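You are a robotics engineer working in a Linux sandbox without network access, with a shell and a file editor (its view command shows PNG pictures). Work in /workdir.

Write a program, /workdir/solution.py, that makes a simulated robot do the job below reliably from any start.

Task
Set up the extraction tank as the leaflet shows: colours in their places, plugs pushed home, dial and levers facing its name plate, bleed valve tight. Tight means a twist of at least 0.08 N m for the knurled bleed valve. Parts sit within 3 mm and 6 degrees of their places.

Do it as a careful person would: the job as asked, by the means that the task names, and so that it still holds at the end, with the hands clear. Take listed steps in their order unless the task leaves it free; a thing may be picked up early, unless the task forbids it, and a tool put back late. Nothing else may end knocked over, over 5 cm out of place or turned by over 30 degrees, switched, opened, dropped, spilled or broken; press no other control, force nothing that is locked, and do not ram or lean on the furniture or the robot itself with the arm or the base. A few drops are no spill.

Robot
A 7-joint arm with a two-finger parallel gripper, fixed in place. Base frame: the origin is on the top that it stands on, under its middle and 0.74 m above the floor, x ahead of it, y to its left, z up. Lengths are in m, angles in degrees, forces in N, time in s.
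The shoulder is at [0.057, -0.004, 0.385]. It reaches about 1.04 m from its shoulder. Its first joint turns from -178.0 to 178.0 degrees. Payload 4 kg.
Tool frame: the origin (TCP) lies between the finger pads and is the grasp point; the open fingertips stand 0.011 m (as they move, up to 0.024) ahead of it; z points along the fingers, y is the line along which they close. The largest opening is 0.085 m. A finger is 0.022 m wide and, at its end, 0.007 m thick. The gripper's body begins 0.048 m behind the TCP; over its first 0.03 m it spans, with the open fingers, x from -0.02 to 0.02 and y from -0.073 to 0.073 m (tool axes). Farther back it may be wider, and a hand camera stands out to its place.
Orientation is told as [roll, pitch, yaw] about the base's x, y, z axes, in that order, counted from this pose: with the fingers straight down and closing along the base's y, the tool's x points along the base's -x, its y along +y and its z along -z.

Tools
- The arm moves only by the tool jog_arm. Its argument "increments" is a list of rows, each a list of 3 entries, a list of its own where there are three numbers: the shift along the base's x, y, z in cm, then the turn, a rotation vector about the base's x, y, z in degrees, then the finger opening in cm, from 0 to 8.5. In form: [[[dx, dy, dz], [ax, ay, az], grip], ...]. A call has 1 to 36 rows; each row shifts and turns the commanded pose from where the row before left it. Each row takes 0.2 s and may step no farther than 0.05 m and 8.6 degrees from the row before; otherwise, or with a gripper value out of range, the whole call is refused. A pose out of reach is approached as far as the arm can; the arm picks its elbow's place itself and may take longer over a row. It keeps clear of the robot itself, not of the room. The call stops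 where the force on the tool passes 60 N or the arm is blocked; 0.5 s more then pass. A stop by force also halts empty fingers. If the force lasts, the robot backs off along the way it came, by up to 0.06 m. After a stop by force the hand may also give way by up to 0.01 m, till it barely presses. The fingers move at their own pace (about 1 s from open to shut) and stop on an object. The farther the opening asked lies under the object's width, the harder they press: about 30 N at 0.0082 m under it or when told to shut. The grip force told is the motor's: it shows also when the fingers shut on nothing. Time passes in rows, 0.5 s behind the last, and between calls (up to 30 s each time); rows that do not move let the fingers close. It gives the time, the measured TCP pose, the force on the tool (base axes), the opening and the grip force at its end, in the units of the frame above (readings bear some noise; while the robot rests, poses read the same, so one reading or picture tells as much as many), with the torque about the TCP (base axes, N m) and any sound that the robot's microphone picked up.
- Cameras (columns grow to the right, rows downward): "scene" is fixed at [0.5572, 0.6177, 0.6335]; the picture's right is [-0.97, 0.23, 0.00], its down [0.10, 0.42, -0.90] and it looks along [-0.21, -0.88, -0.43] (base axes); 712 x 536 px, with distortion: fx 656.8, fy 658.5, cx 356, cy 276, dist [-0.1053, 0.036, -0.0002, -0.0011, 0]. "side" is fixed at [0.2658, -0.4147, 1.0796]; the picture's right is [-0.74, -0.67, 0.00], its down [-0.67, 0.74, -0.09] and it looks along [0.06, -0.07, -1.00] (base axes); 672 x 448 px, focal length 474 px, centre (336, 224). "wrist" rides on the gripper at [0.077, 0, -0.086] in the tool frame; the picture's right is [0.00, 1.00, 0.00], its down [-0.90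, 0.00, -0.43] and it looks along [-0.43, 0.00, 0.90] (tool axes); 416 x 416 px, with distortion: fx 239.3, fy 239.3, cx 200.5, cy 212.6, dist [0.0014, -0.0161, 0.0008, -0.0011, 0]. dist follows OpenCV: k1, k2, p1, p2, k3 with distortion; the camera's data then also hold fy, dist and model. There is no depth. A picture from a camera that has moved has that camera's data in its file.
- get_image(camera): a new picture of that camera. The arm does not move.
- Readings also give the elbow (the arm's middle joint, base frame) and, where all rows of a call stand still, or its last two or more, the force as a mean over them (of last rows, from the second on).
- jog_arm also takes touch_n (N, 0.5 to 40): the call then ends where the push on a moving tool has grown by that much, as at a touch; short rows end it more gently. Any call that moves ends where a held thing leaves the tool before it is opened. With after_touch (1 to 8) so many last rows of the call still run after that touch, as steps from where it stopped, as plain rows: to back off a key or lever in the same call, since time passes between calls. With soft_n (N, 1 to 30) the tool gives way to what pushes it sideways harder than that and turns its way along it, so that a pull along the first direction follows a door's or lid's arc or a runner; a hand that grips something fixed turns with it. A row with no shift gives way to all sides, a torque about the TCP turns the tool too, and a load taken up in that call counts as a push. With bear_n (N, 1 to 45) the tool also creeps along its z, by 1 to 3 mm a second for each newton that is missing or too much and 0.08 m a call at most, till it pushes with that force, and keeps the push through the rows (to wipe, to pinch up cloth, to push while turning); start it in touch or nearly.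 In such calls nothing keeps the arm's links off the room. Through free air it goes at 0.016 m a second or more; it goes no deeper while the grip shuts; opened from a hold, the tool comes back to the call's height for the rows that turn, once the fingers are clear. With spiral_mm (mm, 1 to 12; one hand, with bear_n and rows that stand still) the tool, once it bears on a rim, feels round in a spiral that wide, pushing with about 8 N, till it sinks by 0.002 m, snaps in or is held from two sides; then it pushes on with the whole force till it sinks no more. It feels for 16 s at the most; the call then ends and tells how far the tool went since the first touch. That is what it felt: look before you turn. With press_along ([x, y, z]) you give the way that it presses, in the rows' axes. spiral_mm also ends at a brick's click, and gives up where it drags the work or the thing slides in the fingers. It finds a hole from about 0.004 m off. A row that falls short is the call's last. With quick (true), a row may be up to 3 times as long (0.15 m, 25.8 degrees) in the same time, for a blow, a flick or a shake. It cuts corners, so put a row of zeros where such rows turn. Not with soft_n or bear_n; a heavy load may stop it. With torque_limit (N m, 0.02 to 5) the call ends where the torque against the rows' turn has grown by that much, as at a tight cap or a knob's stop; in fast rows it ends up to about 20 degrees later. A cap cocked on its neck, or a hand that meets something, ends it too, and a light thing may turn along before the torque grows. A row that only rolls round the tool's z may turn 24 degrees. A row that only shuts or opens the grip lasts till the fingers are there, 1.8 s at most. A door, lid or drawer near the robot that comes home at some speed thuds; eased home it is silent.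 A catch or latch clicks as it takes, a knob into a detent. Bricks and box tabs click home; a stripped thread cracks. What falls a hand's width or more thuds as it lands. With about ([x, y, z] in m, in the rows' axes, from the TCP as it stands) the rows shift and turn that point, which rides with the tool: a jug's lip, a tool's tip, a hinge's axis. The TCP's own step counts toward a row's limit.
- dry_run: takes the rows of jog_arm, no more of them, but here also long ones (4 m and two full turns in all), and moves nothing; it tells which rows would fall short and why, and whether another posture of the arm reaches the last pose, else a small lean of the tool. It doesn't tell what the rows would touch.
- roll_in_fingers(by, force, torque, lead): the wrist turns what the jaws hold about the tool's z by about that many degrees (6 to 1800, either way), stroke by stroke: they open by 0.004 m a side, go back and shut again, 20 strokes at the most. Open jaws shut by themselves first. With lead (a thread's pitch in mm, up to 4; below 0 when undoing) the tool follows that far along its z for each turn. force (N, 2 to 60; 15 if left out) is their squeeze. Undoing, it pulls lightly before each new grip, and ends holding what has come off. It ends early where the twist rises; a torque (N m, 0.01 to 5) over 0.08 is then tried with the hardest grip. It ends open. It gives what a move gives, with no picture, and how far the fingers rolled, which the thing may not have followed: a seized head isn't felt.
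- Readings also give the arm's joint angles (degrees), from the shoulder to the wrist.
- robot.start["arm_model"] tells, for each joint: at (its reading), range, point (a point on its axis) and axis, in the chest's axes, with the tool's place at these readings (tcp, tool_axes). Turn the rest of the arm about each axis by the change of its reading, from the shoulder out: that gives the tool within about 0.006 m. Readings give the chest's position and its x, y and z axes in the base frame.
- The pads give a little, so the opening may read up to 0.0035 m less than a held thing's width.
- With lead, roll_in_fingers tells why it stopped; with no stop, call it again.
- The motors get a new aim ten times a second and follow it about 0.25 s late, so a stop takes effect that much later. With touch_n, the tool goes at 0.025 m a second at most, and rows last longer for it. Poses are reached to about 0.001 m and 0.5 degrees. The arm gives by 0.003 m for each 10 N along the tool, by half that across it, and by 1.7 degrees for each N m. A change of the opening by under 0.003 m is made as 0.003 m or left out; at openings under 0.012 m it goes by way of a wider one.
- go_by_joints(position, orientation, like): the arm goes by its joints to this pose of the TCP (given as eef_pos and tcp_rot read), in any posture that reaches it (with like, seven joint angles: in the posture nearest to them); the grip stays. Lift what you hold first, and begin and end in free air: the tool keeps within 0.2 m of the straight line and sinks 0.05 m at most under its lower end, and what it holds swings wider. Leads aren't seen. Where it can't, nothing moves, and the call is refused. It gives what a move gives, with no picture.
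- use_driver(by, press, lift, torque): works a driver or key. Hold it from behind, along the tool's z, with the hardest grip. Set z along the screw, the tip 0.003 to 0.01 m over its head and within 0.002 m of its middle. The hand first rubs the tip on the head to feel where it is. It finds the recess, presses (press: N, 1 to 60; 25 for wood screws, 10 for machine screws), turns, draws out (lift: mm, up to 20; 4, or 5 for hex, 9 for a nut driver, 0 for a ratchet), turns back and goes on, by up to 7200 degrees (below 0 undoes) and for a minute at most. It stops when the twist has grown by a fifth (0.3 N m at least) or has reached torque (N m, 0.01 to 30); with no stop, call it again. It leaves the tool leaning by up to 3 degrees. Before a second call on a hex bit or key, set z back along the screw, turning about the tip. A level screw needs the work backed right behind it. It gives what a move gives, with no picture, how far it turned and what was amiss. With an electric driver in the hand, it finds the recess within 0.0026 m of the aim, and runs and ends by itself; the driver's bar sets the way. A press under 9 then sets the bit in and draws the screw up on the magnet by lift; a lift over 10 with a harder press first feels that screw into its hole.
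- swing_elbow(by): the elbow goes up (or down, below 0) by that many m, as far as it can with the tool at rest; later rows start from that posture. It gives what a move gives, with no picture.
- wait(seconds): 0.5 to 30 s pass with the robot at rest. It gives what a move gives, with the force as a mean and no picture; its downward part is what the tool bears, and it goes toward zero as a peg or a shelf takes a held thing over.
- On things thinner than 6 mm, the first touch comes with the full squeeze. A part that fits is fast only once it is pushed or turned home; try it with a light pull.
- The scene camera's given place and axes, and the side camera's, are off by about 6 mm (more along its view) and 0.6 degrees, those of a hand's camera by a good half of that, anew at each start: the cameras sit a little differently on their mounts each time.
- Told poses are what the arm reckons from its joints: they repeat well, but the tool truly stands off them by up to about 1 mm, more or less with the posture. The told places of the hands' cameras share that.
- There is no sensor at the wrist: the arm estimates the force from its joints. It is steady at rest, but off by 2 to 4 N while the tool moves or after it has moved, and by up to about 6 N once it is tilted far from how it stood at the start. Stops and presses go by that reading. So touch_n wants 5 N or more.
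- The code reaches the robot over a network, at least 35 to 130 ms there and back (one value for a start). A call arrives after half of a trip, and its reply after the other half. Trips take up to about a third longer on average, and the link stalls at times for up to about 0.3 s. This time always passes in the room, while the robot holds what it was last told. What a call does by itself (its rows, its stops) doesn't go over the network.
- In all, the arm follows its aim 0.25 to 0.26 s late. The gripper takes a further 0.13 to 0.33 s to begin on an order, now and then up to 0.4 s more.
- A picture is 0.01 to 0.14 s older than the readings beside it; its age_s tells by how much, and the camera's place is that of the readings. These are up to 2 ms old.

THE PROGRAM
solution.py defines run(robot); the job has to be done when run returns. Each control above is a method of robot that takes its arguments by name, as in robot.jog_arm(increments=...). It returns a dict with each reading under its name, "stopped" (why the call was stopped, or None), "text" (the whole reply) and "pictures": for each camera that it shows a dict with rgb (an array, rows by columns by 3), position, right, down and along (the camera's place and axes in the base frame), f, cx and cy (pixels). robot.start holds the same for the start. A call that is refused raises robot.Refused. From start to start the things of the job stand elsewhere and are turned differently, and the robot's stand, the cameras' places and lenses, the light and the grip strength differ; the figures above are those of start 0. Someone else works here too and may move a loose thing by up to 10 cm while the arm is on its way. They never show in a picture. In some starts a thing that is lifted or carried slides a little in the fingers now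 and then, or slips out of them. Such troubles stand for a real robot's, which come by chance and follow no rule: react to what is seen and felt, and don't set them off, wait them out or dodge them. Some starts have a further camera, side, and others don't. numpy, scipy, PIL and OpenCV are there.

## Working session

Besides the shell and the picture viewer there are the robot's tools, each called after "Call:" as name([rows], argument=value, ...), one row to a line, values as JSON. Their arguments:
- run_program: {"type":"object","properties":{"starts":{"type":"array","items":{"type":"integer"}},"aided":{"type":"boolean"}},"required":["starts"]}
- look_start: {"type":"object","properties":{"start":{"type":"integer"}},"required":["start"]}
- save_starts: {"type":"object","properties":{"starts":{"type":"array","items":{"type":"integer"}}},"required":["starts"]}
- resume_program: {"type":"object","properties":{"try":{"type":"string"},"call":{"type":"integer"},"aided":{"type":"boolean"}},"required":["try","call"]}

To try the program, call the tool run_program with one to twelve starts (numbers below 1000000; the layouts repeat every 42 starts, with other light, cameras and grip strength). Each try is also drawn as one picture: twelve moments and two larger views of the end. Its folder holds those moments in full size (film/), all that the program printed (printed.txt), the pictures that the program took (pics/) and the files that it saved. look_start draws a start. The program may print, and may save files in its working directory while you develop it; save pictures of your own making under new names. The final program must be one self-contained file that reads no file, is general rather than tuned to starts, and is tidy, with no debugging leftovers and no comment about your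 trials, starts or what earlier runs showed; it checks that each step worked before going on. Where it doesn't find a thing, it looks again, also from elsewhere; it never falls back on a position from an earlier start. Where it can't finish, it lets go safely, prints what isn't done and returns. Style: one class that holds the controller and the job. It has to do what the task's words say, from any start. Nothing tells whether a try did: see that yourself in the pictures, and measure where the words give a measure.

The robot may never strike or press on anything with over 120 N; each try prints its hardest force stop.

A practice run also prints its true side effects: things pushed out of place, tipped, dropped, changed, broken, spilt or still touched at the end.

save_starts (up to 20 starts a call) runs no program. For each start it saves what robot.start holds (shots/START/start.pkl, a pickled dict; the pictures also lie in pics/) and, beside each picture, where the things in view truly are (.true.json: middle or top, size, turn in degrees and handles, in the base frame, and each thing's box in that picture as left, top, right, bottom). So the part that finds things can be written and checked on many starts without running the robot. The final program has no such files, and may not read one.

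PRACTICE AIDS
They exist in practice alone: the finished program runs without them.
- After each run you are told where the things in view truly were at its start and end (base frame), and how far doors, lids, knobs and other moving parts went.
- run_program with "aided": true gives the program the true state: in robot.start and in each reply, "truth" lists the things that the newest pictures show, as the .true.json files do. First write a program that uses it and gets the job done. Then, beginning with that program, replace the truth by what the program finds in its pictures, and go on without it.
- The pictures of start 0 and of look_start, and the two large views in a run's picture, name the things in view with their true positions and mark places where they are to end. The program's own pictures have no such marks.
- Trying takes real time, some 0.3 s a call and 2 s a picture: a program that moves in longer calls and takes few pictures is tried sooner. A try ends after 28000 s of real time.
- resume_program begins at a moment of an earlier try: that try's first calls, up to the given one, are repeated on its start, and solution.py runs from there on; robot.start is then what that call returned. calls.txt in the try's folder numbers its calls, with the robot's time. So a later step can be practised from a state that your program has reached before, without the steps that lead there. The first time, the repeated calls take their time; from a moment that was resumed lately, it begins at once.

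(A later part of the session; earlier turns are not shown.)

```bash
cd /workdir; cat src/f_job.py
```

```text
    # ------------------------------------------------------------ choosing moves

    def ground_for(self, thing):
        """Bare places on the table, in easy reach, where a thing may lie as it does; a raised lever is laid down."""
        axis, body = thing.T[:3, 2], thing.body
        rest = from_rotvec(swing(axis, axis * [1, 1, 0] if body.small else EZ)) @ thing.T[:3, :3]
        if body is STOPCOCK and -0.96 < rest[2, 1] < -0.2:
            rest = axes(rest[:, 2], np.cross(unit(rest[:, 1] * [1, 1, 0]) + 0.33 * EZ, rest[:, 2]))
        if thing is self.held and body.small:
            rests = turn(EY, np.arange(-45, 46, 5)) @ DOWN @ thing.in_hand[:3, :3]
            rest = rests[np.abs(rests[:, 2, 2]).argmin()]
        points = (body.points[::max(1, len(body.points) // 80)] - body.middle) @ rest.T
        steps = np.arange(-0.7, 0.71, 0.02)
        places = field(steps, steps, 0.5 * MM + (-points[:, 2].min() if body.small else body.middle[2]))
        places = places[(np.abs(np.linalg.norm(places, axis=1) - 0.53) < 0.15) & (bare_round(self.top, places) > 0.04)]
        poses = frame(turn(EZ, np.arange(0, 360, 20)), places[:, None]).reshape(-1, 4, 4)
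        spare = bare_round(self.top, carry(poses, points)).min(1)
        poses, spare = poses[spare > 0.01], spare[spare > 0.01]
        spare = np.minimum(spare, clearance(placed(np.c_[points, 0 * points[:, 0]], poses), self.besides(thing), False))
        costs = 30 * np.linalg.norm(poses[:, :3, 3] - middle_of(thing), axis=1) + 500 * np.maximum(0.03 - spare, 0)
        best = spread_out(np.c_[poses[:, :2, 3], 0.1 * poses[:, :2, 0]], -costs - 999 * (spare < 0.01), 0.03, 80)
        poses, costs = poses[best] @ frame(rest, -rest @ body.middle), costs[best]
        for k, T in enumerate(poses):
            length = T[:3, 2 if body.small else 0]
            picks = frame(axes(-EZ - length * body.small, np.array([length, -length])), spot(T, body.middle) + 0.01 * EZ)
            room = clearance(placed(hand_balls(0.05), picks), self.besides(thing), False)
            costs[k] += min(min(2 * self.strain(pick) + 1000 * max(0.02 - r, 0), 30) for pick, r in zip(picks, room))
        return make_site(None, poses, costs=costs - costs.min()) if len(poses) else None

    def berths_for(self, thing):
        """The board's free holes in which a small thing can stand, away from where it is."""
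        board, depth = self.things["board"], (thing.body.berth_depth - 4) * MM
        taken = [other.T[:3, 3] for other in self.loose() if stands(other)]
        holes = [h for radius in thing.body.berths for h in holes_for(board, radius * MM)
                 if all(np.linalg.norm((place - spot(board.T, h[:3, 3]))[:2]) > 0.008 for place in taken)]
        return make_site(board, shifted(all_round(holes, 20), 4 * MM * EZ), depth, depth - 1.5 * MM) if holes else None

    def neighbours(self, thing):
        """The loose small things close by a thing, the nearest first."""
        near = [other for other in self.loose() if other is not thing and apart(other, thing) < 0.03]
        return sorted(near, key=lambda other: apart(other, thing))

    def choose(self, thing, site, fresh):
        """The next move: a thing to its site, to the board or to a better place, or a neighbour out of its way."""
        upright = thing.body.small and stands(thing) and not self.held
        berths = self.berths_for(thing) if thing.body.small and not (upright and site) else None
        ground = self.ground_for(thing) if self.held or fresh and not upright else None
        easy, hard = ((site, 30), (berths, 42), (ground, 45)), ((site, 60), (berths, 80), (ground, 80), (site, 90))

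        def first(options, others):
            moves = (place and best_move(self.arm, thing, place, others, worst, self.strain) for place, worst in options)
            return next(filter(None, moves), None)

        others = self.besides(thing)
        move = first(easy, others)
        if move or self.held or not site:
            return move or first(hard, others)
        near = [t for t in self.neighbours(thing) if t.name not in self.set_aside]
        for options in (easy, hard):
            move = options is hard and first(hard, others)
            if move:
                return move
            for group in [[t] for t in near] + [near] * (len(near) > 1):
                if first(options, [other for other in others if not any(other is t for t in group)]):
                    move = next(filter(None, (self.choose(t, None, True) for t in group)), None)
                    if move:
                        return move
        return None

    def way_down(self):
        """The move that lays the held thing on the table, or else stands it in the board."""
        thing, ground = self.held, self.ground_for(self.held)
        return ground and best_move(self.arm, thing, ground, self.besides(thing), 90, self.strain) or self.choose(
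            thing, None, False)

    # ------------------------------------------------------------ taking and placing

    def come_over(self, T, up=EZ):
        """Takes the open hand to a little above a pose; tells whether it got there."""
        aboves = shifted(T, np.array([0.05, 0.065, 0.08, 0.1, 0.12])[:, None] * up)
        clear = hand_room(aboves, WIDE, self.obstacles()) > 0.012
        if clear.any() and self.travel(aboves[clear][0]):
            return True
        self.dead_ends.append(T)
        return False

    def shove(self, thing):
        """Pushes a thing that no grip reaches to where one may; tells whether there was a way."""
        if thing.body.small:
            shove = not stands(thing) and best_rake(self.arm, thing, self.besides(thing), self.strain, self.top)
        else:
            plan = best_press if abs(thing.T[2, 1]) > 0.25 else best_shove
            shove = plan(self.arm, thing, self.besides(thing), self.strain)
        if shove and self.come_over(shove[1]):
            opening, start, strokes = shove
            if not self.touch_up(thing, [self.shoot()]):
                self.dead_ends.append(start)
                return True
            self.set_opening(opening)
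            self.line(shifted(start, 0.015 * EZ))
            self.line(start, 2.5 * MM, touch_n=10)
            if gap(self.tool, start)[0] < 3 * MM:
                for stroke in strokes:
                    if not self.line(shifted(start, stroke), 4 * MM, touch_n=20)["stopped"] and self.force < 8:
                        break
                self.line(shifted(self.aim, -0.1 * stroke))
            else:
                self.dead_ends.append(start)
            self.line(shifted(self.aim, 0.05 * EZ))
            self.set_opening(WIDE)
            self.hunt(thing.name)
        return bool(shove)

    def grasp(self, move):
        """Shuts the fingers on a thing, and tells whether they have it.

        It balks if a last look doesn't show the thing there, and asks less of that look each time in a row.
        """
        thing, hold = move.thing, move.hold
        up = thing.T[:3, 2] if stands(thing) else EZ
        planned = thing.T @ move.grip
        if not self.come_over(planned, up):
            return False
        view, least = self.shoot(), 0.45 - 0.1 * min(self.balks, 2)
        there = self.confirm(thing, self.close_views + [view]) and merit(thing, [view], self.besides(thing)) > least
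        pick = thing.T @ move.grip
        if not there or np.any(np.greater(gap(planned, pick), (4 * MM if thing.body.small else 6 * MM, 9))):
            self.balks += 1
            self.dead_ends += [planned] * (self.balks > 2)
            return False
        self.balks = 0
        if hold.flat:
            pick = frame(axes(pick[:3, 2], np.cross(pick[:3, 1] * [1, 1, 0], pick[:3, 2])), pick[:3, 3] - 3 * MM * EZ)
        pick = above_table(pick, hold.width)
        self.set_opening(hold.width + 2 * GAP)
        self.line(shifted(pick, 0.015 * up))
        self.line(shifted(pick, -4 * MM * hold.flat * EZ), 2 * MM, touch_n=8 if hold.flat else 10)
        arrived = gap(self.tool, pick)[0] < 3.5 * MM
        if arrived:
            self.set_opening(hold.width - 0.009)
        if not (arrived and -4 * MM < self.width - hold.width < 2 * MM):
            self.dead_ends.append(pick)
            self.let_go(hold.width, up)
            return False
        self.held, thing.hold = thing, hold
        thing.in_hand = inverse(self.tool) @ thing.T
        thing.in_hand[1] = inverse(move.grip)[1]
        thing.in_hand[:3, :3] = Rotation.from_matrix(thing.in_hand[:3, :3]).as_matrix()
        self.memorise_load()
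        return True

    def lift(self):
        """Draws the held thing off its place."""
        up = self.held.T[:3, 2] if stands(self.held) else EZ
        self.line(shifted(self.aim, 0.012 * up), 3 * MM)
        self.line(shifted(self.aim, 0.023 * up))

    def let_go(self, width, up=EZ):
        """Opens the fingers and draws them off."""
        if self.held:
            self.held.in_hand, self.held = None, None
        self.set_opening(max(width, self.width) + 2 * GAP - MM)
        self.line(shifted(self.aim, 0.01 * up), 5 * MM)
        self.line(shifted(self.aim, 0.04 * up))
        self.set_opening(WIDE)

    def tool_for(self, move):
        """The tool's pose that has the held thing at its goal."""
        return goals_of(move.site)[move.goal] @ inverse(self.held.in_hand)

    def base_in_place(self, move):
        """Carries the load high over the assembly to where its base shows, and tells whether that is still there."""
        self.line(self.aloft(self.aim))
        above = self.aloft(self.tool_for(move))
        if not self.held.body.small:
            above = min((shifted(above, aside * above[:3, 1] + 0.02 * EZ) for aside in (-0.09, 0.09)), key=self.strain)
        return self.travel(above) and self.touch_up(move.site.base, [self.shoot()])

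    def put(self, move, wary=False):
        """Takes the held thing to its goal and lets go of it there; tells whether it got there.

        If wary, it turns back where the goal's base doesn't show in its place.
        """
        site = move.site
        if self.is_fitted(site.base) and not self.base_in_place(move) and wary:
            return False
        if not self.travel(shifted(self.tool_for(move), (site.depth + 0.02) * EZ)):
            self.dead_ends.append(self.tool_for(move))
            return False
        view = self.check_load()
        if site.base and self.held.merit < LOST:
            return False
        if site.base and self.held.body.small and not self.touch_up(site.base, [view]) and wary:
            return False
        if self.lower(move):
            self.let_go(move.hold.width)
            return True
        self.rise_over(self.tool_for(move), site.depth + 0.02)
        self.check_load()
        return False

    def rise_over(self, T, height):
        """Goes straight up, if the tool is less than so high above a pose."""
        rise = T[2, 3] + height - self.aim[2, 3]
        if rise > 3 * MM:
            self.line(shifted(self.aim, rise * EZ), 6 * MM)

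    def touch_down(self, T, depth):
        """Comes down to a pose in a hole so deep, making up for the arm's lag; the result is the height of the touch."""
        self.touches += 1
        self.rise_over(T, depth + 0.02)
        self.line(shifted(T, (depth + 0.016) * EZ), 0.01)
        T = shifted(T, (T - self.tool)[:3, 3] * [1, 1, 0])
        self.line(shifted(T, (depth + 0.014) * EZ))
        self.line(shifted(T, -2 * MM * EZ), 2 * MM, touch_n=8)
        return self.tool[2, 3] - T[2, 3]

    def push_home(self):
        """Pushes the held plug down in stages, keeping the hand on its line; tells whether it snapped in."""
        start = self.tool
        for _ in range(7):
            if self.held.fast or self.force > 33 or gap(start, self.tool)[0] > 0.012:
                break
            self.line(shifted(self.aim, (start - self.tool)[:3, 3] * [1, 1, 0] - 5 * MM * EZ), 2 * MM)
        self.line(self.tool, 6 * MM)
        return self.held.fast

    def find_hole(self, T, site):
        """Touches down at and round a pose till the held thing sinks in, and a plug goes home; tells whether it did."""
        heights, rim, grip, pushed = [], site.depth, self.held.in_hand, False
        for offset in PECKS:
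            if len(heights) in (1, 7) or pushed:
                self.rise_over(T, site.depth + 0.02)
                self.check_load()
                if gap(grip, self.held.in_hand)[0] > 1.5 * MM or self.held.merit < LOST:
                    return False
            heights.append(self.touch_down(shifted(T, offset), site.depth))
            inside, deepest = max([rim] + heights * self.held.body.small) - site.sinks, np.argmin(heights)
            if heights[deepest] < min(inside, heights[-1]):
                heights[deepest] = self.touch_down(shifted(T, PECKS[deepest]), site.depth)
            pushed = self.held.fast or heights[deepest] < inside
            if pushed:
                if not site.push or self.push_home():
                    return True
                rim = heights[deepest]
                heights = [min(height, rim) for height in heights]
        return False

    def lower(self, move):
        """Lowers the held thing into its place by feel, and makes it fast there; tells whether that worked."""
        site, T = move.site, self.tool_for(move)
        if site.base is None:
            if self.touch_down(T, 0) > 3 * MM:
                self.line(shifted(T, -2 * MM * EZ), 2 * MM, touch_n=8)
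        elif not self.find_hole(T, site):
            return False
        if site.screwed:
            self.screw_in()
        return True

    def screw_in(self):
        """Turns the held thing down its thread till it is tight."""
        thing = self.held
        thing.in_hand, self.held = None, None
        for _ in range(5):
            self.aim = None
            reply = self.note(self.robot.roll_in_fingers(by=1800, force=15, torque=0.12, lead=1))
            thing.fast = bool(reply["stopped"]) or reply["fingers rolled"] < 200
            if thing.fast:
                break

    def carry_out(self, move):
        """Makes a move, trying again while the thing is in the hand; the move that was made is the result, if any.

        A thing that keeps missing its hole, or has moved in the fingers, is laid down to be gripped anew.
        """
        thing, self.touches = move.thing, 0
        if not self.grasp(move):
            return None
        self.lift()
        for misses in range(6):
            if self.put(move, wary=not misses):
                return move
            if move.site.base is not None:
                self.locate(move.site.base.name)
            again = move.site.base and misses < 3 and self.touches < 1.5 * len(PECKS) and thing.merit >= LOST
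            move = again and self.choose(thing, move.site, False) or self.way_down()
            if move is None:
                break
        raise Stuck(f"can't put the {thing.name} down")

    def drag(self, thing, change):
        """Grips a thing that is in its place and moves it a little without lifting it; tells whether there was a grip."""
        move = best_move(self.arm, thing, make_site(None, thing.T), self.besides(thing), 90, self.strain)
        if move and self.grasp(move):
            old = thing.T
            self.line(change @ self.aim, 4 * MM)
            self.let_go(move.hold.width)
            self.follow(thing, old)
        return bool(move)

    def draw_nearer(self, site):
        """Slides the assembly by its lid till the hand can stand straight over a site; tells whether that was wanted."""
        tank, over = self.things["tank"], frame(DOWN, goals_of(site)[0, :3, 3] + 0.075 * EZ)
        far, bearing, _ = field(np.arange(0.01, 0.14, 0.005), np.arange(-60, 61, 10), 0).T
        shifts = far[:, None] * (turn(EZ, heading(self.arm.shoulder - over[:3, 3]) + bearing) @ EX)
        others = [other for other in self.obstacles() if not self.is_fitted(other)]
        room = clearance(placed(body_balls(TANK), shifted(tank.T, shifts)), others, False)
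        costs = far + 10 * np.maximum(0.01 - room, 0) + 9 * ~in_reach(self.arm, shifted(over, shifts))
        return not in_reach(self.arm, over) and self.drag(self.locate("lid"), frame(p=shifts[costs.argmin()]))

    # ------------------------------------------------------------ the steps

    def sits_at(self, thing, site):
        """Whether the close views show a thing at a site, about as well as anywhere else."""
        goals, others = goals_of(site), self.besides(thing)
        goal = goals[np.argmax(goals[:, :3, 0] @ thing.T[:3, 0])]
        trial = make_thing(thing.body, goal)
        fit(trial, self.close_views, others, [0.1, 0.1, 0.1, 0.1, 0.1, 3], (2, 2))
        score = merit(trial, self.close_views, others)
        if score > max(thing.merit - 0.12, 0.55):
            thing.T, thing.merit = trial.T, score
            if thing.body is GAUGE:
                read_dial(thing, self.close_views, others)
        turned = max(between(goal[:3, k], thing.T[:3, k]) for k in ([2] if thing.body.round else [0, 2]))
        off = np.linalg.norm(spot(goal, thing.body.middle) - middle_of(thing))
        return thing.merit > 0.55 and off < 3 * MM and turned < 5

    def is_home(self, name, site):
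        """Looks for a thing, and tells whether it is at its site, and fast there if it has to be."""
        for _ in range(3):
            thing = self.things.get(name)
            seen = thing and self.look_closely(thing)
            if thing and np.linalg.norm(middle_of(thing) - spot(goals_of(site)[0], thing.body.middle)) < 0.03:
                self.touch_up(site.base, self.close_views)
                if self.sits_at(thing, site) or thing.fast:
                    return thing.fast or not (site.push or site.screwed)
            if seen:
                return False
            self.hunt(name)
        raise Stuck(f"can't make out the {name}")

    def advance(self, thing, site):
        """Does the next thing that brings a part nearer to its site; tells whether there was anything to do."""
        strays = [other.name for other in self.loose() if other.merit < 0.55]
        for name in strays + [thing.name] * bool(strays):
            self.locate(name)
        move = self.choose(thing, site, not self.laid) or self.laid and self.choose(thing, site, True)
        if site.screwed and not (move and move.site is site) and self.draw_nearer(site):
            return True
        if not move:
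            return any(map(self.shove, [thing, *self.neighbours(thing)]))
        if move.thing is thing:
            move = self.carry_out(move)
            self.laid = move.site.base is None if move else self.laid
        else:
            name = move.thing.name
            move = self.choose(self.locate(name), None, True)
            if not move or self.carry_out(move):
                self.set_aside.append(name)
                self.locate(name)
        return True

    def install(self, name, site):
        """Brings a thing to its site, and sees that it is there and faces the right way."""
        self.laid, self.set_aside, turns = False, [], 0
        for _ in range(22):
            try:
                if not self.is_home(name, site):
                    if self.advance(self.things[name], site):
                        continue
                    break
                thing, turns = self.things[name], turns + 1
                askew = wrap(heading(goals_of(site)[0, :3, 0]) - heading(thing.T[:3, 0]))
                if thing.body.round or not site.push or abs(askew) < (3.5 if turns < 3 else 6):
                    return
                twist = frame(turn(EZ, np.clip(askew, -65, 65)), thing.T[:3, 3]) @ frame(p=-thing.T[:3, 3])
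                if not self.drag(thing, twist):
                    self.faults += [f"the {name} doesn't face the name plate"] * bool(abs(askew) > 6)
                    return
            except Slipped:
                thing = self.held
                self.let_go(thing.hold.width)
                thing.T = shifted(thing.T, -middle_of(thing)[2] * EZ)
                self.hunt(thing.name)
        raise Stuck(f"the {name} isn't in its place")

    def sites(self):
        """The steps of the leaflet: each part with its site."""
        def at(*place):
            return frame(p=np.array(place) * MM)

        tank, rack, lid = (self.things[name] for name in ("tank", "rack", "lid"))
        return {
            "rack": make_site(tank, all_round(at(0, 0, 10), 180), 0.062, 0.049),
            **{f"{c} tube": make_site(rack, all_round(at(x, 0, 4)), 0.026, 0.013) for c, x in zip(COLOURS, ROW)},
            "lid": make_site(tank, at(0, 0, 65), 0.008, 0.004),
            "gauge": make_site(lid, at(-66, 33, 19.7), 0.0105, 0.004, push=True),
            "valve": make_site(lid, all_round(at(66, 33, 20)), 0.01, 0.0035, screwed=True),
            **{f"stopcock {k + 1}": make_site(lid, at(x, 0, 21), 0.0085, 0.0013, push=True) for k, x in enumerate(ROW)},
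            **{f"{c} cartridge": make_site(lid, all_round(at(x, 0, 47.5)), 0.009, 0.0026, push=True)
               for c, x in zip(COLOURS, ROW)}}

    def assemble(self):
        """Fits the parts in the leaflet's order."""
        tank = self.things["tank"]
        for name, site in self.sites().items():
            self.install(name, site)
            thing = self.things[name]
            self.assembly.append(thing)
            if thing.body.small:
                thing.T = goals_of(site)[0]
            else:
                yaw = heading(thing.T[:3, 0]) + 180 * (thing.T[:3, 0] @ tank.T[:3, 0] < 0)
                thing.T = frame(turn(EZ, yaw), [*thing.T[:2, 3], goals_of(site)[0, 2, 3]])

    def look_over(self):
        """Pictures the finished work, and sees that the parts on the lid are still there."""
        lid = self.locate("lid")
        views = self.close_views + self.look_at(middle_of(lid), 0.22, (35, 45), side=EZ - lid.T[:3, 1])
        for thing in self.assembly:
            if thing.fast and merit(thing, views, self.besides(thing)) < 0.3:
                raise Stuck(f"the {thing.name} doesn't show in its place")

    def withdraw(self):
        """Sets down what is still held, and takes the hand up and clear."""
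        with suppress(Slipped):
            move = self.held and self.way_down()
            if self.held and not (move and self.put(move)):
                self.line(shifted(self.aim, -self.aim[2, 3] * EZ), 5 * MM, touch_n=8)
        if self.held:
            self.let_go(self.width)
        self.line(pulled_in(self.arm, shifted(self.aim, 0.08 * EZ)))

    def work(self):
        """Does the job, or prints what is left of it."""
        try:
            self.survey()
            self.assemble()
            self.look_over()
        except Exception as trouble:
            left = [name for name in ("rack", "lid", *SMALL_THINGS) if not self.is_fitted(self.things.get(name))]
            self.faults += [str(trouble)] + [f"not fitted: {', '.join(left)}"] * bool(left)
        print(f"Not done: {'; '.join(self.faults)}." if self.faults else "The extraction tank is set up.")
        self.withdraw()


def run(robot):
    TankJob(robot).work()
```

```bash
cd /workdir; head -5 runs/045_start77712/calls.txt | cut -c1-260; echo; tail -230 runs/045_start77712/calls.txt | cut -c1-150 | awk '{print}' | head -120; ls runs/045_start77712/pics | tail -8
```

```text
1 1.0 s jog_arm
2 2.7 s go_by_joints
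3 2.8 s get_image
4 4.6 s go_by_joints
5 4.7 s get_image

518 1189.1 s get_image
519 1190.5 s go_by_joints
520 1191.3 s jog_arm
521 1191.4 s get_image
522 1192.5 s jog_arm
523 1193.3 s jog_arm
524 1196.5 s jog_arm
525 1197.7 s jog_arm
526 1198.9 s jog_arm
527 1200.1 s jog_arm
528 1201.1 s jog_arm
529 1202.3 s jog_arm
530 1203.5 s jog_arm
531 1204.7 s jog_arm
532 1206.5 s jog_arm
533 1208.0 s go_by_joints
534 1208.1 s get_image
535 1210.8 s go_by_joints
536 1210.9 s get_image
537 1215.0 s go_by_joints
538 1217.6 s go_by_joints
539 1217.7 s get_image
540 1220.9 s go_by_joints
541 1221.0 s get_image
542 1230.0 s go_by_joints
543 1230.1 s get_image
544 1232.2 s jog_arm
545 1233.2 s jog_arm
546 1235.8 s jog_arm
547 1237.4 s jog_arm
548 1237.5 s get_image
549 1238.9 s jog_arm
550 1239.9 s jog_arm
551 1244.0 s go_by_joints
552 1246.3 s go_by_joints
553 1248.7 s go_by_joints
554 1249.5 s jog_arm
555 1249.5 s get_image
556 1251.0 s jog_arm
557 1251.9 s jog_arm
558 1254.9 s jog_arm
559 1256.1 s jog_arm
560 1257.3 s jog_arm
561 1258.3 s jog_arm
562 1260.1 s jog_arm
563 1262.5 s go_by_joints
564 1262.6 s get_image
565 1269.7 s go_by_joints
566 1269.8 s get_image
567 1276.3 s go_by_joints
568 1276.4 s get_image
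569 1282.0 s jog_arm
570 1283.2 s jog_arm
571 1285.4 s jog_arm
572 1286.8 s jog_arm
573 1286.9 s get_image
574 1288.5 s jog_arm
575 1289.5 s jog_arm
576 1291.5 s jog_arm
577 1295.4 s go_by_joints
578 1295.4 s get_image
579 1296.7 s go_by_joints
580 1297.5 s jog_arm
581 1297.5 s get_image
582 1298.7 s jog_arm
583 1299.5 s jog_arm
584 1302.5 s jog_arm
585 1303.7 s jog_arm
586 1304.8 s jog_arm
587 1306.0 s jog_arm
588 1307.1 s jog_arm
589 1308.3 s jog_arm
590 1309.5 s jog_arm
591 1310.7 s jog_arm
592 1312.5 s jog_arm
593 1314.0 s go_by_joints
594 1314.1 s get_image
595 1316.0 s go_by_joints
596 1317.8 s go_by_joints
597 1318.0 s get_image
598 1320.1 s go_by_joints
599 1323.0 s go_by_joints
600 1324.6 s go_by_joints
601 1324.7 s get_image
602 1329.5 s go_by_joints
603 1334.0 s go_by_joints
604 1334.1 s get_image
605 1341.1 s go_by_joints
606 1346.3 s go_by_joints
607 1346.4 s get_image
608 1348.5 s jog_arm
609 1349.5 s jog_arm
610 1351.7 s jog_arm
611 1352.9 s jog_arm
612 1353.0 s get_image
613 1354.4 s jog_arm
614 1355.4 s jog_arm
615 1357.6 s jog_arm
616 1361.0 s go_by_joints
617 1364.6 s go_by_joints
618 1364.6 s get_image
619 1365.6 s go_by_joints
620 1366.4 s jog_arm
621 1366.5 s get_image
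622 1368.2 s jog_arm
623 1369.0 s jog_arm
624 1372.3 s jog_arm
625 1373.5 s jog_arm
626 1374.7 s jog_arm
627 1375.5 s jog_arm
628 1377.2 s jog_arm
629 1378.3 s jog_arm
630 1379.5 s jog_arm
631 1381.2 s jog_arm
632 1383.8 s go_by_joints
633 1383.9 s get_image
634 1386.1 s go_by_joints
635 1388.0 s go_by_joints
636 1388.1 s get_image
637 1390.9 s go_by_joints
789_wrist.json
789_wrist.png
791_wrist.json
791_wrist.png
795_wrist.json
795_wrist.png
798_wrist.json
798_wrist.png
```

View /workdir/runs/045_start77712/film.png

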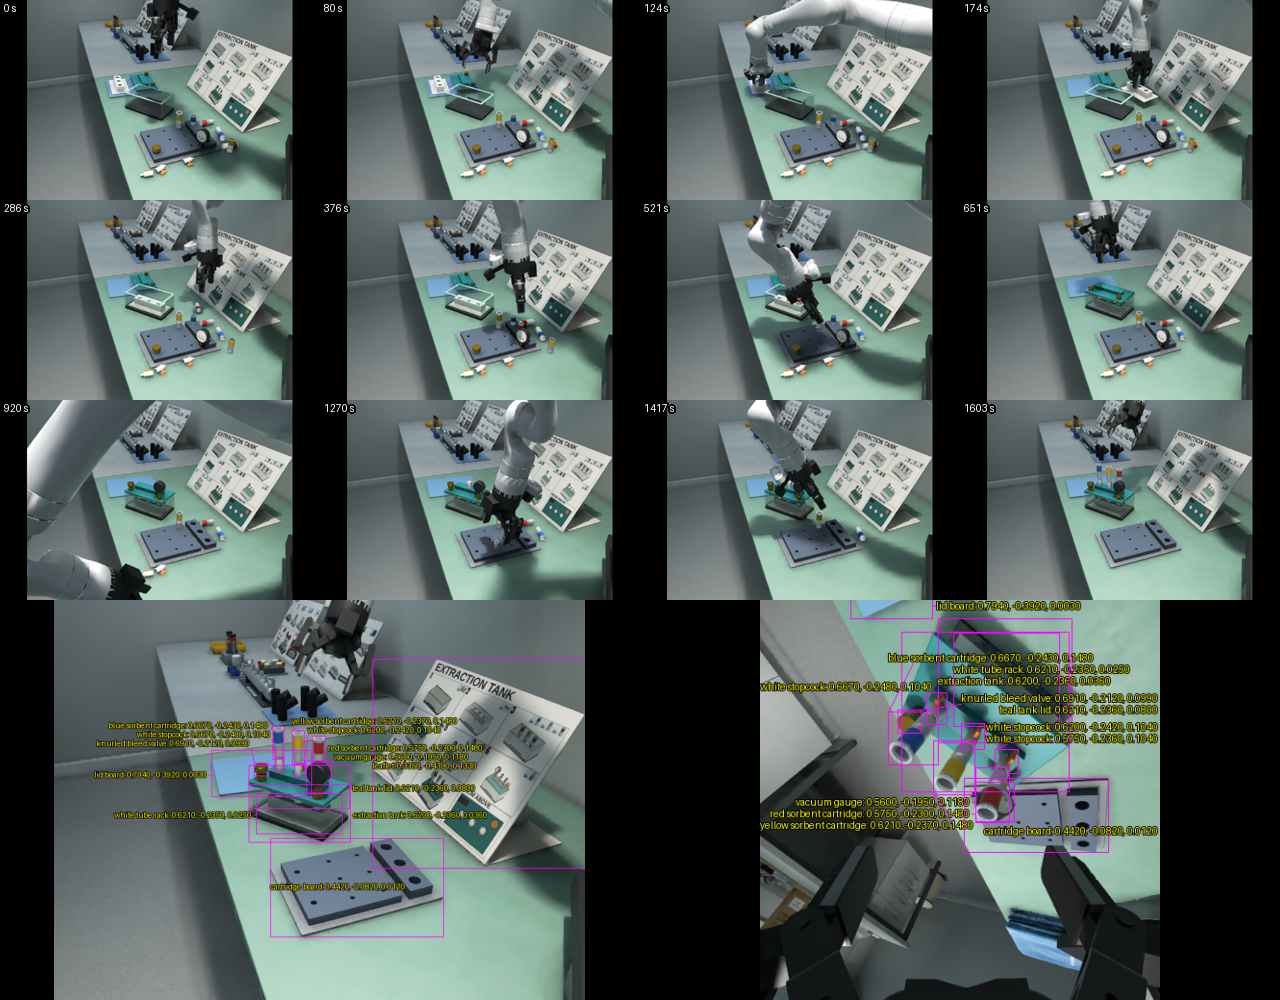

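```bash
cd /workdir; cat src/e_see.py
```

```text
    # ------------------------------------------------------------ looking

    def shoot(self):
        """Takes a picture with the hand camera; the load is blanked out."""
        picture = self.robot.get_image(camera="wrist")["pictures"]["wrist"]
        told = told_camera(picture)
        self.camera_offsets.append(told[:3, 3] - spot(self.tool, CAMERA[:3, 3]))
        self.tool = shifted(told, -np.median(self.camera_offsets, 0)) @ inverse(CAMERA)
        if self.held:
            self.held.T = self.tool @ self.held.in_hand
        view = make_view(picture, self.tool, self.mount, self.width)
        view.maps = colour_maps(view, self.cast)
        return without(view, [self.held]) if self.held else view

    def outlooks(self, tilts):
        """Turns of the camera to choose from, and the line along which each is to see its target.

        The target is seen past a load, and a large load is kept level.
        """
        if self.held:
            yaw, aside, _ = field(np.arange(0, 360, 30), [-0.62, 0.62], 0).T
            R = self.tool[:3, :3] @ self.mount[:3, :3]
            down = swing(R[:, 2], -EZ) * self.held.body.small
            R = turn(EZ, yaw) @ from_rotvec(unit(down) * max(np.linalg.norm(down) - 25, 0)) @ R
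            return R, unit(R[:, :, 2] + aside[:, None] / (1 + self.held.body.small) * R[:, :, 0] - 0.25 * R[:, :, 1])
        tilt, bearing, spin = field(tilts, np.arange(0, 360, 30), np.arange(0, 360, 30)).T
        R = (turn(EZ, bearing) @ turn(EY, 180 - tilt) @ turn(EZ, spin))[(tilt > 0) | (bearing == 0)]
        return R @ turn(EX, -8), R[:, :, 2]

    def look_at(self, point, distance, tilts=(0, 15, 30), unlike=(), side=None, yaw=None, thing=None):
        """Pictures a point or thing, if possible from a side, at a yaw or unlike other views: a list of one or none."""
        R, sight = self.outlooks(tilts)
        tools = frame(R, point - (distance + 0.08 * bool(self.held)) * sight) @ inverse(self.mount)
        cost = 0.25 * np.linalg.norm(rotvec(tools[:, :3, :3] @ self.tool[:3, :3].T), axis=1)
        cost += 100 * np.linalg.norm(tools[:, :3, 3] - self.tool[:3, 3], axis=1)
        cost += 1.5 * np.maximum(between(tools[:, :3, 2], -EZ) - 35, 0)
        for view in unlike:
            cost += 3 * np.maximum(38 - between(sight, point - view.T[:3, 3]), 0)
        if side is not None:
            cost += between(-sight, side)
        if yaw is not None:
            cost += np.abs(wrap(yaw_of(tools[:, :3, :3]) - yaw))
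        if thing is not None and thing.body.small:
            eyes, which = np.unique((point - distance * sight).round(4), axis=0, return_inverse=True)
            cost += 120 * np.array([hidden(thing, self.besides(thing), eye).mean() for eye in eyes])[which.ravel()]
        tries = 0
        for k in np.argsort(cost + 1000 * ~in_reach(self.arm, tools))[:200]:
            if self.load_room(tools[k:k + 1])[0] >= FREE and self.good_postures(tools[k])[1].min(initial=999) < 60:
                if self.travel(tools[k]):
                    return [self.shoot()]
                tries += 1
                if tries == 4:
                    break
        return []

    def search(self, name, views, centre, radius, least=0.72, fallen=False):
        """Searches the views for a thing round a centre, and tells whether it is plain to see."""
        thing, body = self.things.get(name), BODIES[name]
        others = [other for other in self.besides(thing) if not (self.is_fitted(thing) and self.is_fitted(other))]
        found = []
        for breadth in (5, 16) if views else ():
            sought = tumbled(body) if fallen else body
            found += candidates(sought, views, others, centre, radius, self.top, self.chance, breadth)[:1]
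            if not found or not 0.4 < found[0].merit < 1:
                break
        best = max(found, key=lambda t: t.merit, default=None)
        if best is None or best.merit < least:
            return False
        thing = self.things.setdefault(name, make_thing(body, best.T, name))
        old, thing.T, thing.merit = thing.T, best.T, best.merit
        if thing.body.round:
            thing.T = frame(from_rotvec(swing(old[:3, 2], best.T[:3, 2])) @ old[:3, :3], best.T[:3, 3])
        if thing.body.twofold and thing.T[:3, 0] @ old[:3, 0] < 0:
            thing.T = thing.T @ frame(turn(EZ, 180))
        self.follow(thing, old)
        return True

    def is_fitted(self, thing):
        return any(member is thing for member in self.assembly)

    def follow(self, thing, old):
        """Moves the rest of the assembly along with a member that has a new pose."""
        if self.is_fitted(thing):
            change = thing.T @ inverse(old)
            for member in self.assembly:
                member.T = member.T if member is thing else change @ member.T

    def survey(self):
        """Finds all the things of the job, and how the camera sits on the hand."""
        ahead = table_heading(self.robot.start["pictures"]["scene"])
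        self.line(shifted(self.aim, max(0.34 - self.aim[2, 3], 0) * EZ), 0.04)
        self.things["unseen"] = make_thing(UNSEEN, frame())
        targets = [turn(EZ, ahead + aside) @ EX * reach for reach, aside in
                   ((0.58, 0), (0.78, -8), (0.42, 22), (0.62, -28), (0.75, 18), (0.4, -20), (0.6, 40))]
        views = []

        def find_from_above(names):
            while True:
                if len(views) >= 3:
                    self.cast = colour_cast(views)
                    for view in views:
                        view.T, view.maps = view.tool @ self.mount, colour_maps(view, self.cast)
                    self.top = table_top(views)
                    unseen = self.things.pop("unseen", None)
                    names = [n for n in names if not self.search(
                        n, views, turn(EZ, ahead) @ EX * 0.55, 0.6, 0.8 if targets else 0.6)]
                    if unseen and "leaflet" not in self.things:
                        self.things["unseen"] = unseen
                    if not names:
                        return
                if not targets:
                    raise Stuck(f"can't find the {names[0]}")
                point = targets.pop(0)
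                side = EZ - unit(point) * (np.linalg.norm(point) - 0.5)
                views.extend(self.look_at(point, 0.49, (0, 15, 25), side=side))

        find_from_above(["leaflet", "board"])
        along = heading(self.things["board"].T[:3, 0])
        along += 90 * round(wrap(heading(self.things["leaflet"].T[:3, 0]) - along) / 90)
        self.things["wall"] = make_thing(WALL, frame(turn(EZ, along)), "wall")
        near = self.calibrate_on_board(views)
        find_from_above(["leaflet", "tank", "lid", "rack"])
        self.find_small_things(near)
        self.find_name_plate()

    def calibrate_on_board(self, far_views):
        """Pictures the board from all round with the hand turned; the views are the result."""
        board, views = self.things["board"], []
        centre, ahead = middle_of(board), heading(board.T[:3, 3])
        for yaw, bearing, distance in ((20, 0, 0.33), (80, 90, 0.25), (140, 135, 0.3), (-160, 180, 0.25),
                                       (-100, 270, 0.3), (-40, 315, 0.25)):
            out = turn(EZ, ahead + bearing) @ EX
            views += self.look_at(centre + 0.04 * out, distance, (10, 20, 30), side=EZ + 0.4 * out, yaw=ahead + yaw)
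        own_view = SimpleNamespace(**vars(views[0]))
        own_view.image, own_view.free = np.median([v.image for v in views + far_views], 0), np.ones_like(own_view.free)
        fingers, steps = make_thing(FINGERS, own_view.tool), np.arange(-10, 10, 0.6) * MM
        seen = slide_onto_edges(fingers, own_view, field(steps, steps, 1.5 * steps[::2]) @ own_view.T[:3, :3].T)
        first, trials = inverse(seen.T) @ own_view.T, []
        while len(trials) < 6 or len(trials) < 60 and max(trial[0] for trial in trials) < 0.5:
            off = self.chance.normal(size=3) * [MM, MM, 0] * min(3 + len(trials) / 2, 10)
            trial = make_thing(BOARD, board.T @ frame(turn(EZ, 180 * len(trials)), off))
            mount = calibrate(views + far_views, trial, first, own_view, fingers)
            trials.append((support(trial, views, []), trial.T, mount))
        _, board.T, self.mount = max(trials, key=lambda trial: trial[0])
        for view in views:
            view.T = view.tool @ self.mount
        return views

    def find_small_things(self, views):
        """Searches the board and the table round it, with more views as long as something is missing."""
        centre = self.things["board"].T[:3, 3]
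        for bearings in ((), (0, 120, 240), (60, 180, 300)):
            for bearing in bearings:
                views = views + self.look_at(centre + turn(EZ, bearing) @ EX * 0.15, 0.27)
            for name in SMALL_THINGS:
                if name not in self.things:
                    self.search(name, views, centre, 0.3)
            if all(name in self.things for name in SMALL_THINGS):
                return

    def find_name_plate(self):
        """Turns the tank's frame so that its name plate is on the -y side."""
        tank, contrast = self.locate("tank"), 0
        for side in (1, -1) * 3:
            views = self.look_at(middle_of(tank), 0.25, (30, 40), side=EZ + side * tank.T[:3, 1])
            if views and self.confirm(tank, views):
                contrast += plate_side(tank, views)
            else:
                self.locate("tank")
            if abs(contrast) > 0.4:
                tank.T = tank.T @ frame(turn(EZ, 180 * (contrast < 0)))
                self.assembly.append(tank)
                return
        raise Stuck("can't see the name plate")

    def confirm(self, thing, views):
        """Fits a thing to close views, and tells whether they show it about where it was."""
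        others, old = self.besides(thing), thing.T
        tipped = not thing.body.small and old[2, 2] < 0.97
        slack = (tumbled(thing.body) if tipped else thing.body).slack * (0.6 if thing.body.small else 0.4)
        if self.is_fitted(thing):
            slack[2:5] = 0.001
        fit(thing, views, others, slack)
        thing.merit = hop(thing, views, others, slack, self.chance, 5)
        there = thing.merit >= (0.6 if thing.body.small or tipped else 0.7)
        thing.T = thing.T if there else old
        self.follow(thing, old)
        if thing.body.small and not thing.fast and thing.merit < 1.0:
            least = thing.merit + 0.03 if there else 0.75
            there |= self.search(thing.name, views, middle_of(thing) * [1, 1, 0], 0.06, least)
        if not there:
            return False
        if thing.body is GAUGE:
            find_stem(thing, views, others)
            read_dial(thing, views, others)
        lowest = carry(thing.T, thing.body.points)[:, 2].min()
        if thing.body.small and abs(lowest) < 2.5 * MM:
            thing.T = shifted(thing.T, -lowest * EZ)
        return True

    def check_round(self, centre, radius, views, but):
        """Sees that the things round a place are still where they were."""
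        for other in self.besides(but):
            if other.name not in BODIES or self.is_fitted(other) and (other.body is not TANK or self.is_fitted(but)):
                continue
            if other.body.small and np.linalg.norm(middle_of(other) - centre) < radius:
                if obscurity(other, views, self.besides(other)) < 0.1 and not self.confirm(other, views):
                    self.search(other.name, views, centre * [1, 1, 0], 0.15, 0.8)
            elif not other.body.small and distance_to(other.body, spot(inverse(other.T), centre)) < radius / 2:
                if not self.touch_up(other, views):
                    self.search(other.name, views, middle_of(other) * [1, 1, 0], 0.13, 0.9)

    def hunt(self, name):
        """Searches for a thing that isn't where it was: round that place, then all over the table."""
        thing = self.things.get(name)
        if self.is_fitted(thing):
            thing = self.things["lid" if self.is_fitted(self.things["lid"]) else "tank"]
            name = thing.name
        last = middle_of(thing or self.things["board"]) * [1, 1, 0]
        level = thing.T[2, 3] if self.is_fitted(thing) else 0
        steps = np.arange(-0.9, 0.91, 0.2)
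        places = field(steps, steps, 0)
        places = places[(inset(self.top, places) > 0) & (np.abs(np.linalg.norm(places, axis=1) - 0.55) < 0.35)
                        & (carry(inverse(self.things["leaflet"].T), places)[:, 2] > 0)]
        for centre in [last, *places[np.argsort(np.linalg.norm(places - last, axis=1))], last]:
            views = []
            for _ in range(3 if centre is last else 2):
                views += self.look_at(centre + level * EZ, 0.3, unlike=views, yaw=yaw_of(self.tool[:3, :3]) + 60)
            found = self.search(name, views, centre + level * EZ, 0.22)
            if name in ("lid", "rack") and not self.is_fitted(thing):
                least = thing.merit + 0.05 if found else 0.64 if centre is last else 0.8
                found |= self.search(name, views, centre, 0.15, least, fallen=True)
            if found:
                self.check_round(centre, 0.13, views, self.things[name])
                if self.look_closely(self.things[name]):
                    return
        raise Stuck(f"can't find the {name}")

    def look_closely(self, thing):
        """Finds a thing's pose, and that of its loose neighbours, from two close views; tells whether it is there."""
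        distance = 0.17 if thing.body.small else 0.23
        low = thing.body is GAUGE and thing.T[2, 2] > 0.5
        front = (2 - 1.3 * low) * EZ - thing.T[:3, 1] if thing.body is GAUGE else None
        views = self.look_at(middle_of(thing), distance, (35, 45, 55) if low else (15, 25), side=front, thing=thing)
        views += self.look_at(middle_of(thing), distance, (15, 25, 35), unlike=views, thing=thing)
        self.close_views = views
        if not (views and self.confirm(thing, views)):
            return False
        self.check_round(middle_of(thing), 0.08, views, thing)
        return True

    def locate(self, name):
        """The thing of that name, with its pose from close views, wherever it has got to."""
        for _ in range(3):
            if name in self.things and self.look_closely(self.things[name]):
                return self.things[name]
            self.hunt(name)
        raise Stuck(f"can't make out the {name}")

    def loose(self):
        return [t for t in self.things.values() if t.body.small and not self.is_fitted(t) and t is not self.held]

    def view_of_load(self, view):
        """The same picture with the load showing; the fingers hide nothing of a small one."""
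        free = np.ones_like(view.free) if self.held.body.small else hand_mask(view.lens, self.mount, self.width)
        return SimpleNamespace(**{**vars(view), "free": free})

    def memorise_load(self):
        """Pictures the thing that has just been gripped, and notes where its edges are."""
        view, thing = self.view_of_load(self.shoot()), self.held
        fit(thing, [view], self.besides(thing), SNUG, (2, 2), axes(thing.T[:3, 2], self.tool[:3, 1]))
        thing.in_hand, thing.hung = inverse(self.tool) @ thing.T, -self.tool[2, :3]
        thing.imprint = imprint(thing, view, self.besides(thing))

    def check_load(self):
        """Pictures the held thing and finds whether it has slid in the fingers; the view past it is the result."""
        past, thing = self.shoot(), self.held
        view, basis = self.view_of_load(past), axes(middle_of(thing) - past.T[:3, 3], self.tool[:3, 1])
        downs = unit(np.array([thing.hung, -self.tool[2, :3]]) * [1, 0, 1])

        def attempt(shift, twist, slack, reaches):
            ghost = make_thing(thing.imprint, self.tool @ frame(turn(EY, twist), shift) @ thing.in_hand)
            fit(ghost, [view], [], slack, reaches, basis)
            change = inverse(self.tool) @ ghost.T @ inverse(thing.in_hand)
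            aside = np.linalg.norm(np.cross(downs, change[:3, 3]), axis=1).min()
            doubt = 10 * np.linalg.norm(change[:3, 3]) + 40 * aside + 0.007 * abs(rotvec(change[:3, :3])[1])
            return support(ghost, [view], [], 4) - doubt, ghost.T

        loose = [0.4, 1, 0.2 if thing.body.small else 1, 3, 1, 1]
        thing.merit, _ = attempt(np.zeros(3), 0, SNUG, (2, 2))
        trials = [attempt(far * MM * down, twist, loose, (4, 3, 2, 2, 1.5)) for down in downs[:1 + (between(*downs) > 15)]
                  for far in (-6, -3, 0, 3, 6, 9, 12, 16) for twist in (0, -7, 7, -15, 15, -24, 24)]
        score, T = max(trials, key=lambda trial: trial[0])
        if score > max(1.3 * thing.merit, 0.42):
            thing.T, thing.in_hand, thing.merit = T, inverse(self.tool) @ T, score
        thing.hung = downs[1]
        return without(past, [thing])

    def touch_up(self, thing, views):
        """Corrects a standing thing's place by the little that its visible edges tell; tells whether it is there."""
        old, others = thing.T, self.besides(thing)
        fit(thing, views, others, [0.5, 0.5, 0.001, 0.001, 0.001, 0.2], (3, 2, 2))
        there = support(thing, views, others) > 0.27
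        thing.T = thing.T if there else old
        self.follow(thing, old)
        return there
```

```bash
cd /workdir; ls runs/045_start77712/pics/*.png | wc -l; ls runs/045_start77712/pics/*.png | sed 's/.*\///; s/_wrist.png//' | tail -62 | tr '\n' ' '; echo; grep get_image runs/045_start77712/calls.txt | tail -62 | awk '{printf "%s(%s) ", $1, $2}'; echo; cat runs/045_start77712/pics/798_wrist.json | head -c 900; cat dev/lib2.py | head -60
```

```text
172
498 500 506 512 521 523 526 531 537 549 552 554 559 564 567 581 583 586 588 590 595 602 611 614 616 621 626 629 642 645 649 652 656 661 667 670 682 685 687 690 695 700 705 708 721 724 726 728 730 736 742 752 755 757 762 767 770 786 789 791 795 798 
454(1075.3) 456(1082.0) 461(1088.9) 467(1095.0) 476(1108.0) 478(1111.9) 481(1117.7) 486(1124.4) 492(1137.2) 503(1158.0) 506(1165.0) 508(1170.2) 513(1176.8) 518(1189.1) 521(1191.4) 534(1208.1) 536(1210.9) 539(1217.7) 541(1221.0) 543(1230.1) 548(1237.5) 555(1249.5) 564(1262.6) 566(1269.8) 568(1276.4) 573(1286.9) 578(1295.4) 581(1297.5) 594(1314.1) 597(1318.0) 601(1324.7) 604(1334.1) 607(1346.4) 612(1353.0) 618(1364.6) 621(1366.5) 633(1383.9) 636(1388.1) 638(1391.0) 641(1402.9) 645(1417.7) 650(1424.7) 655(1432.6) 658(1434.8) 671(1451.9) 674(1455.5) 676(1459.8) 678(1465.6) 680(1479.2) 685(1495.5) 691(1506.8) 701(1522.8) 704(1536.4) 706(1543.3) 711(1550.0) 716(1559.6) 719(1561.8) 734(1581.2) 737(1584.8) 739(1586.9) 743(1593.4) 746(1601.5) 
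{"position": [0.6182, -0.3965, 0.2412], "right": [-0.8619, -0.3594, -0.3576], "down": [-0.5019, 0.5055, 0.7018], "along": [-0.0715, 0.7844, -0.6161], "f": 239.3, "cx": 200.5, "cy": 212.6, "fy": 239.3, "dist": [0.0014, -0.0161, 0.0008, -0.0011, 0], "model": "radial", "age_s": 0.026}import pickle,sys,glob,os,time
exec(open('/workdir/dev/lib.py').read())
exec(''.join(open(f).read() for f in sorted(glob.glob('/workdir/src/[d-f]*.py'))))
def job(run,n):
    d=state(run,n); j=TankJob.__new__(TankJob); j.chance=np.random.default_rng(0); j.things=things_of(d); j.dead_ends=[]; j.set_aside=[]; j.close_views=[]
    for k in ('mount','camera_offsets','cast','top','opening','aim','arm','tool','width','joints'): setattr(j,k,d[k])
    for k,v in d['extra'].items(): setattr(j,k,v)
    j.assembly=[j.things[n] for n in d['assembly']]; j.held=d['held'] and j.things[d['held']]
    return j
def P(*p): return frame(p=np.array(p)*MM)
def desc(m,t):
    if m is None: return 'none'
    t=m.thing; a=t.T@m.grip; b=goals_of(m.site)[m.goal]@m.grip
    return t.name+' > %s cost %.1f w%.1f pick%.0f place%.0f cam%s tip %s'%(m.site.base.name if m.site.base else 'ground',m.cost,m.hold.width/MM,between(a[:3,2],-EZ),between(b[:3,2],-EZ),'+' if b[2,0]>0 else '-',(spot(m.grip,[0,0,finger_reach(m.hold.width)])/MM).round(1))
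def job_at(run,n):
    d=pickle.load(open('/workdir/runs/%s/v/%04d.pkl'%(run,n),'rb'))['state']; last=state(run,snaps(run)[-1])
    j=job(run,snaps(run)[-1]); j.things=things_of(d)
    for k in ('opening','aim','tool','width','joints'): setattr(j,k,d[k])
    j.assembly=[j.things[n] for n in d['assembly']]; j.held=d['held'] and j.things[d['held']]
    return j
```

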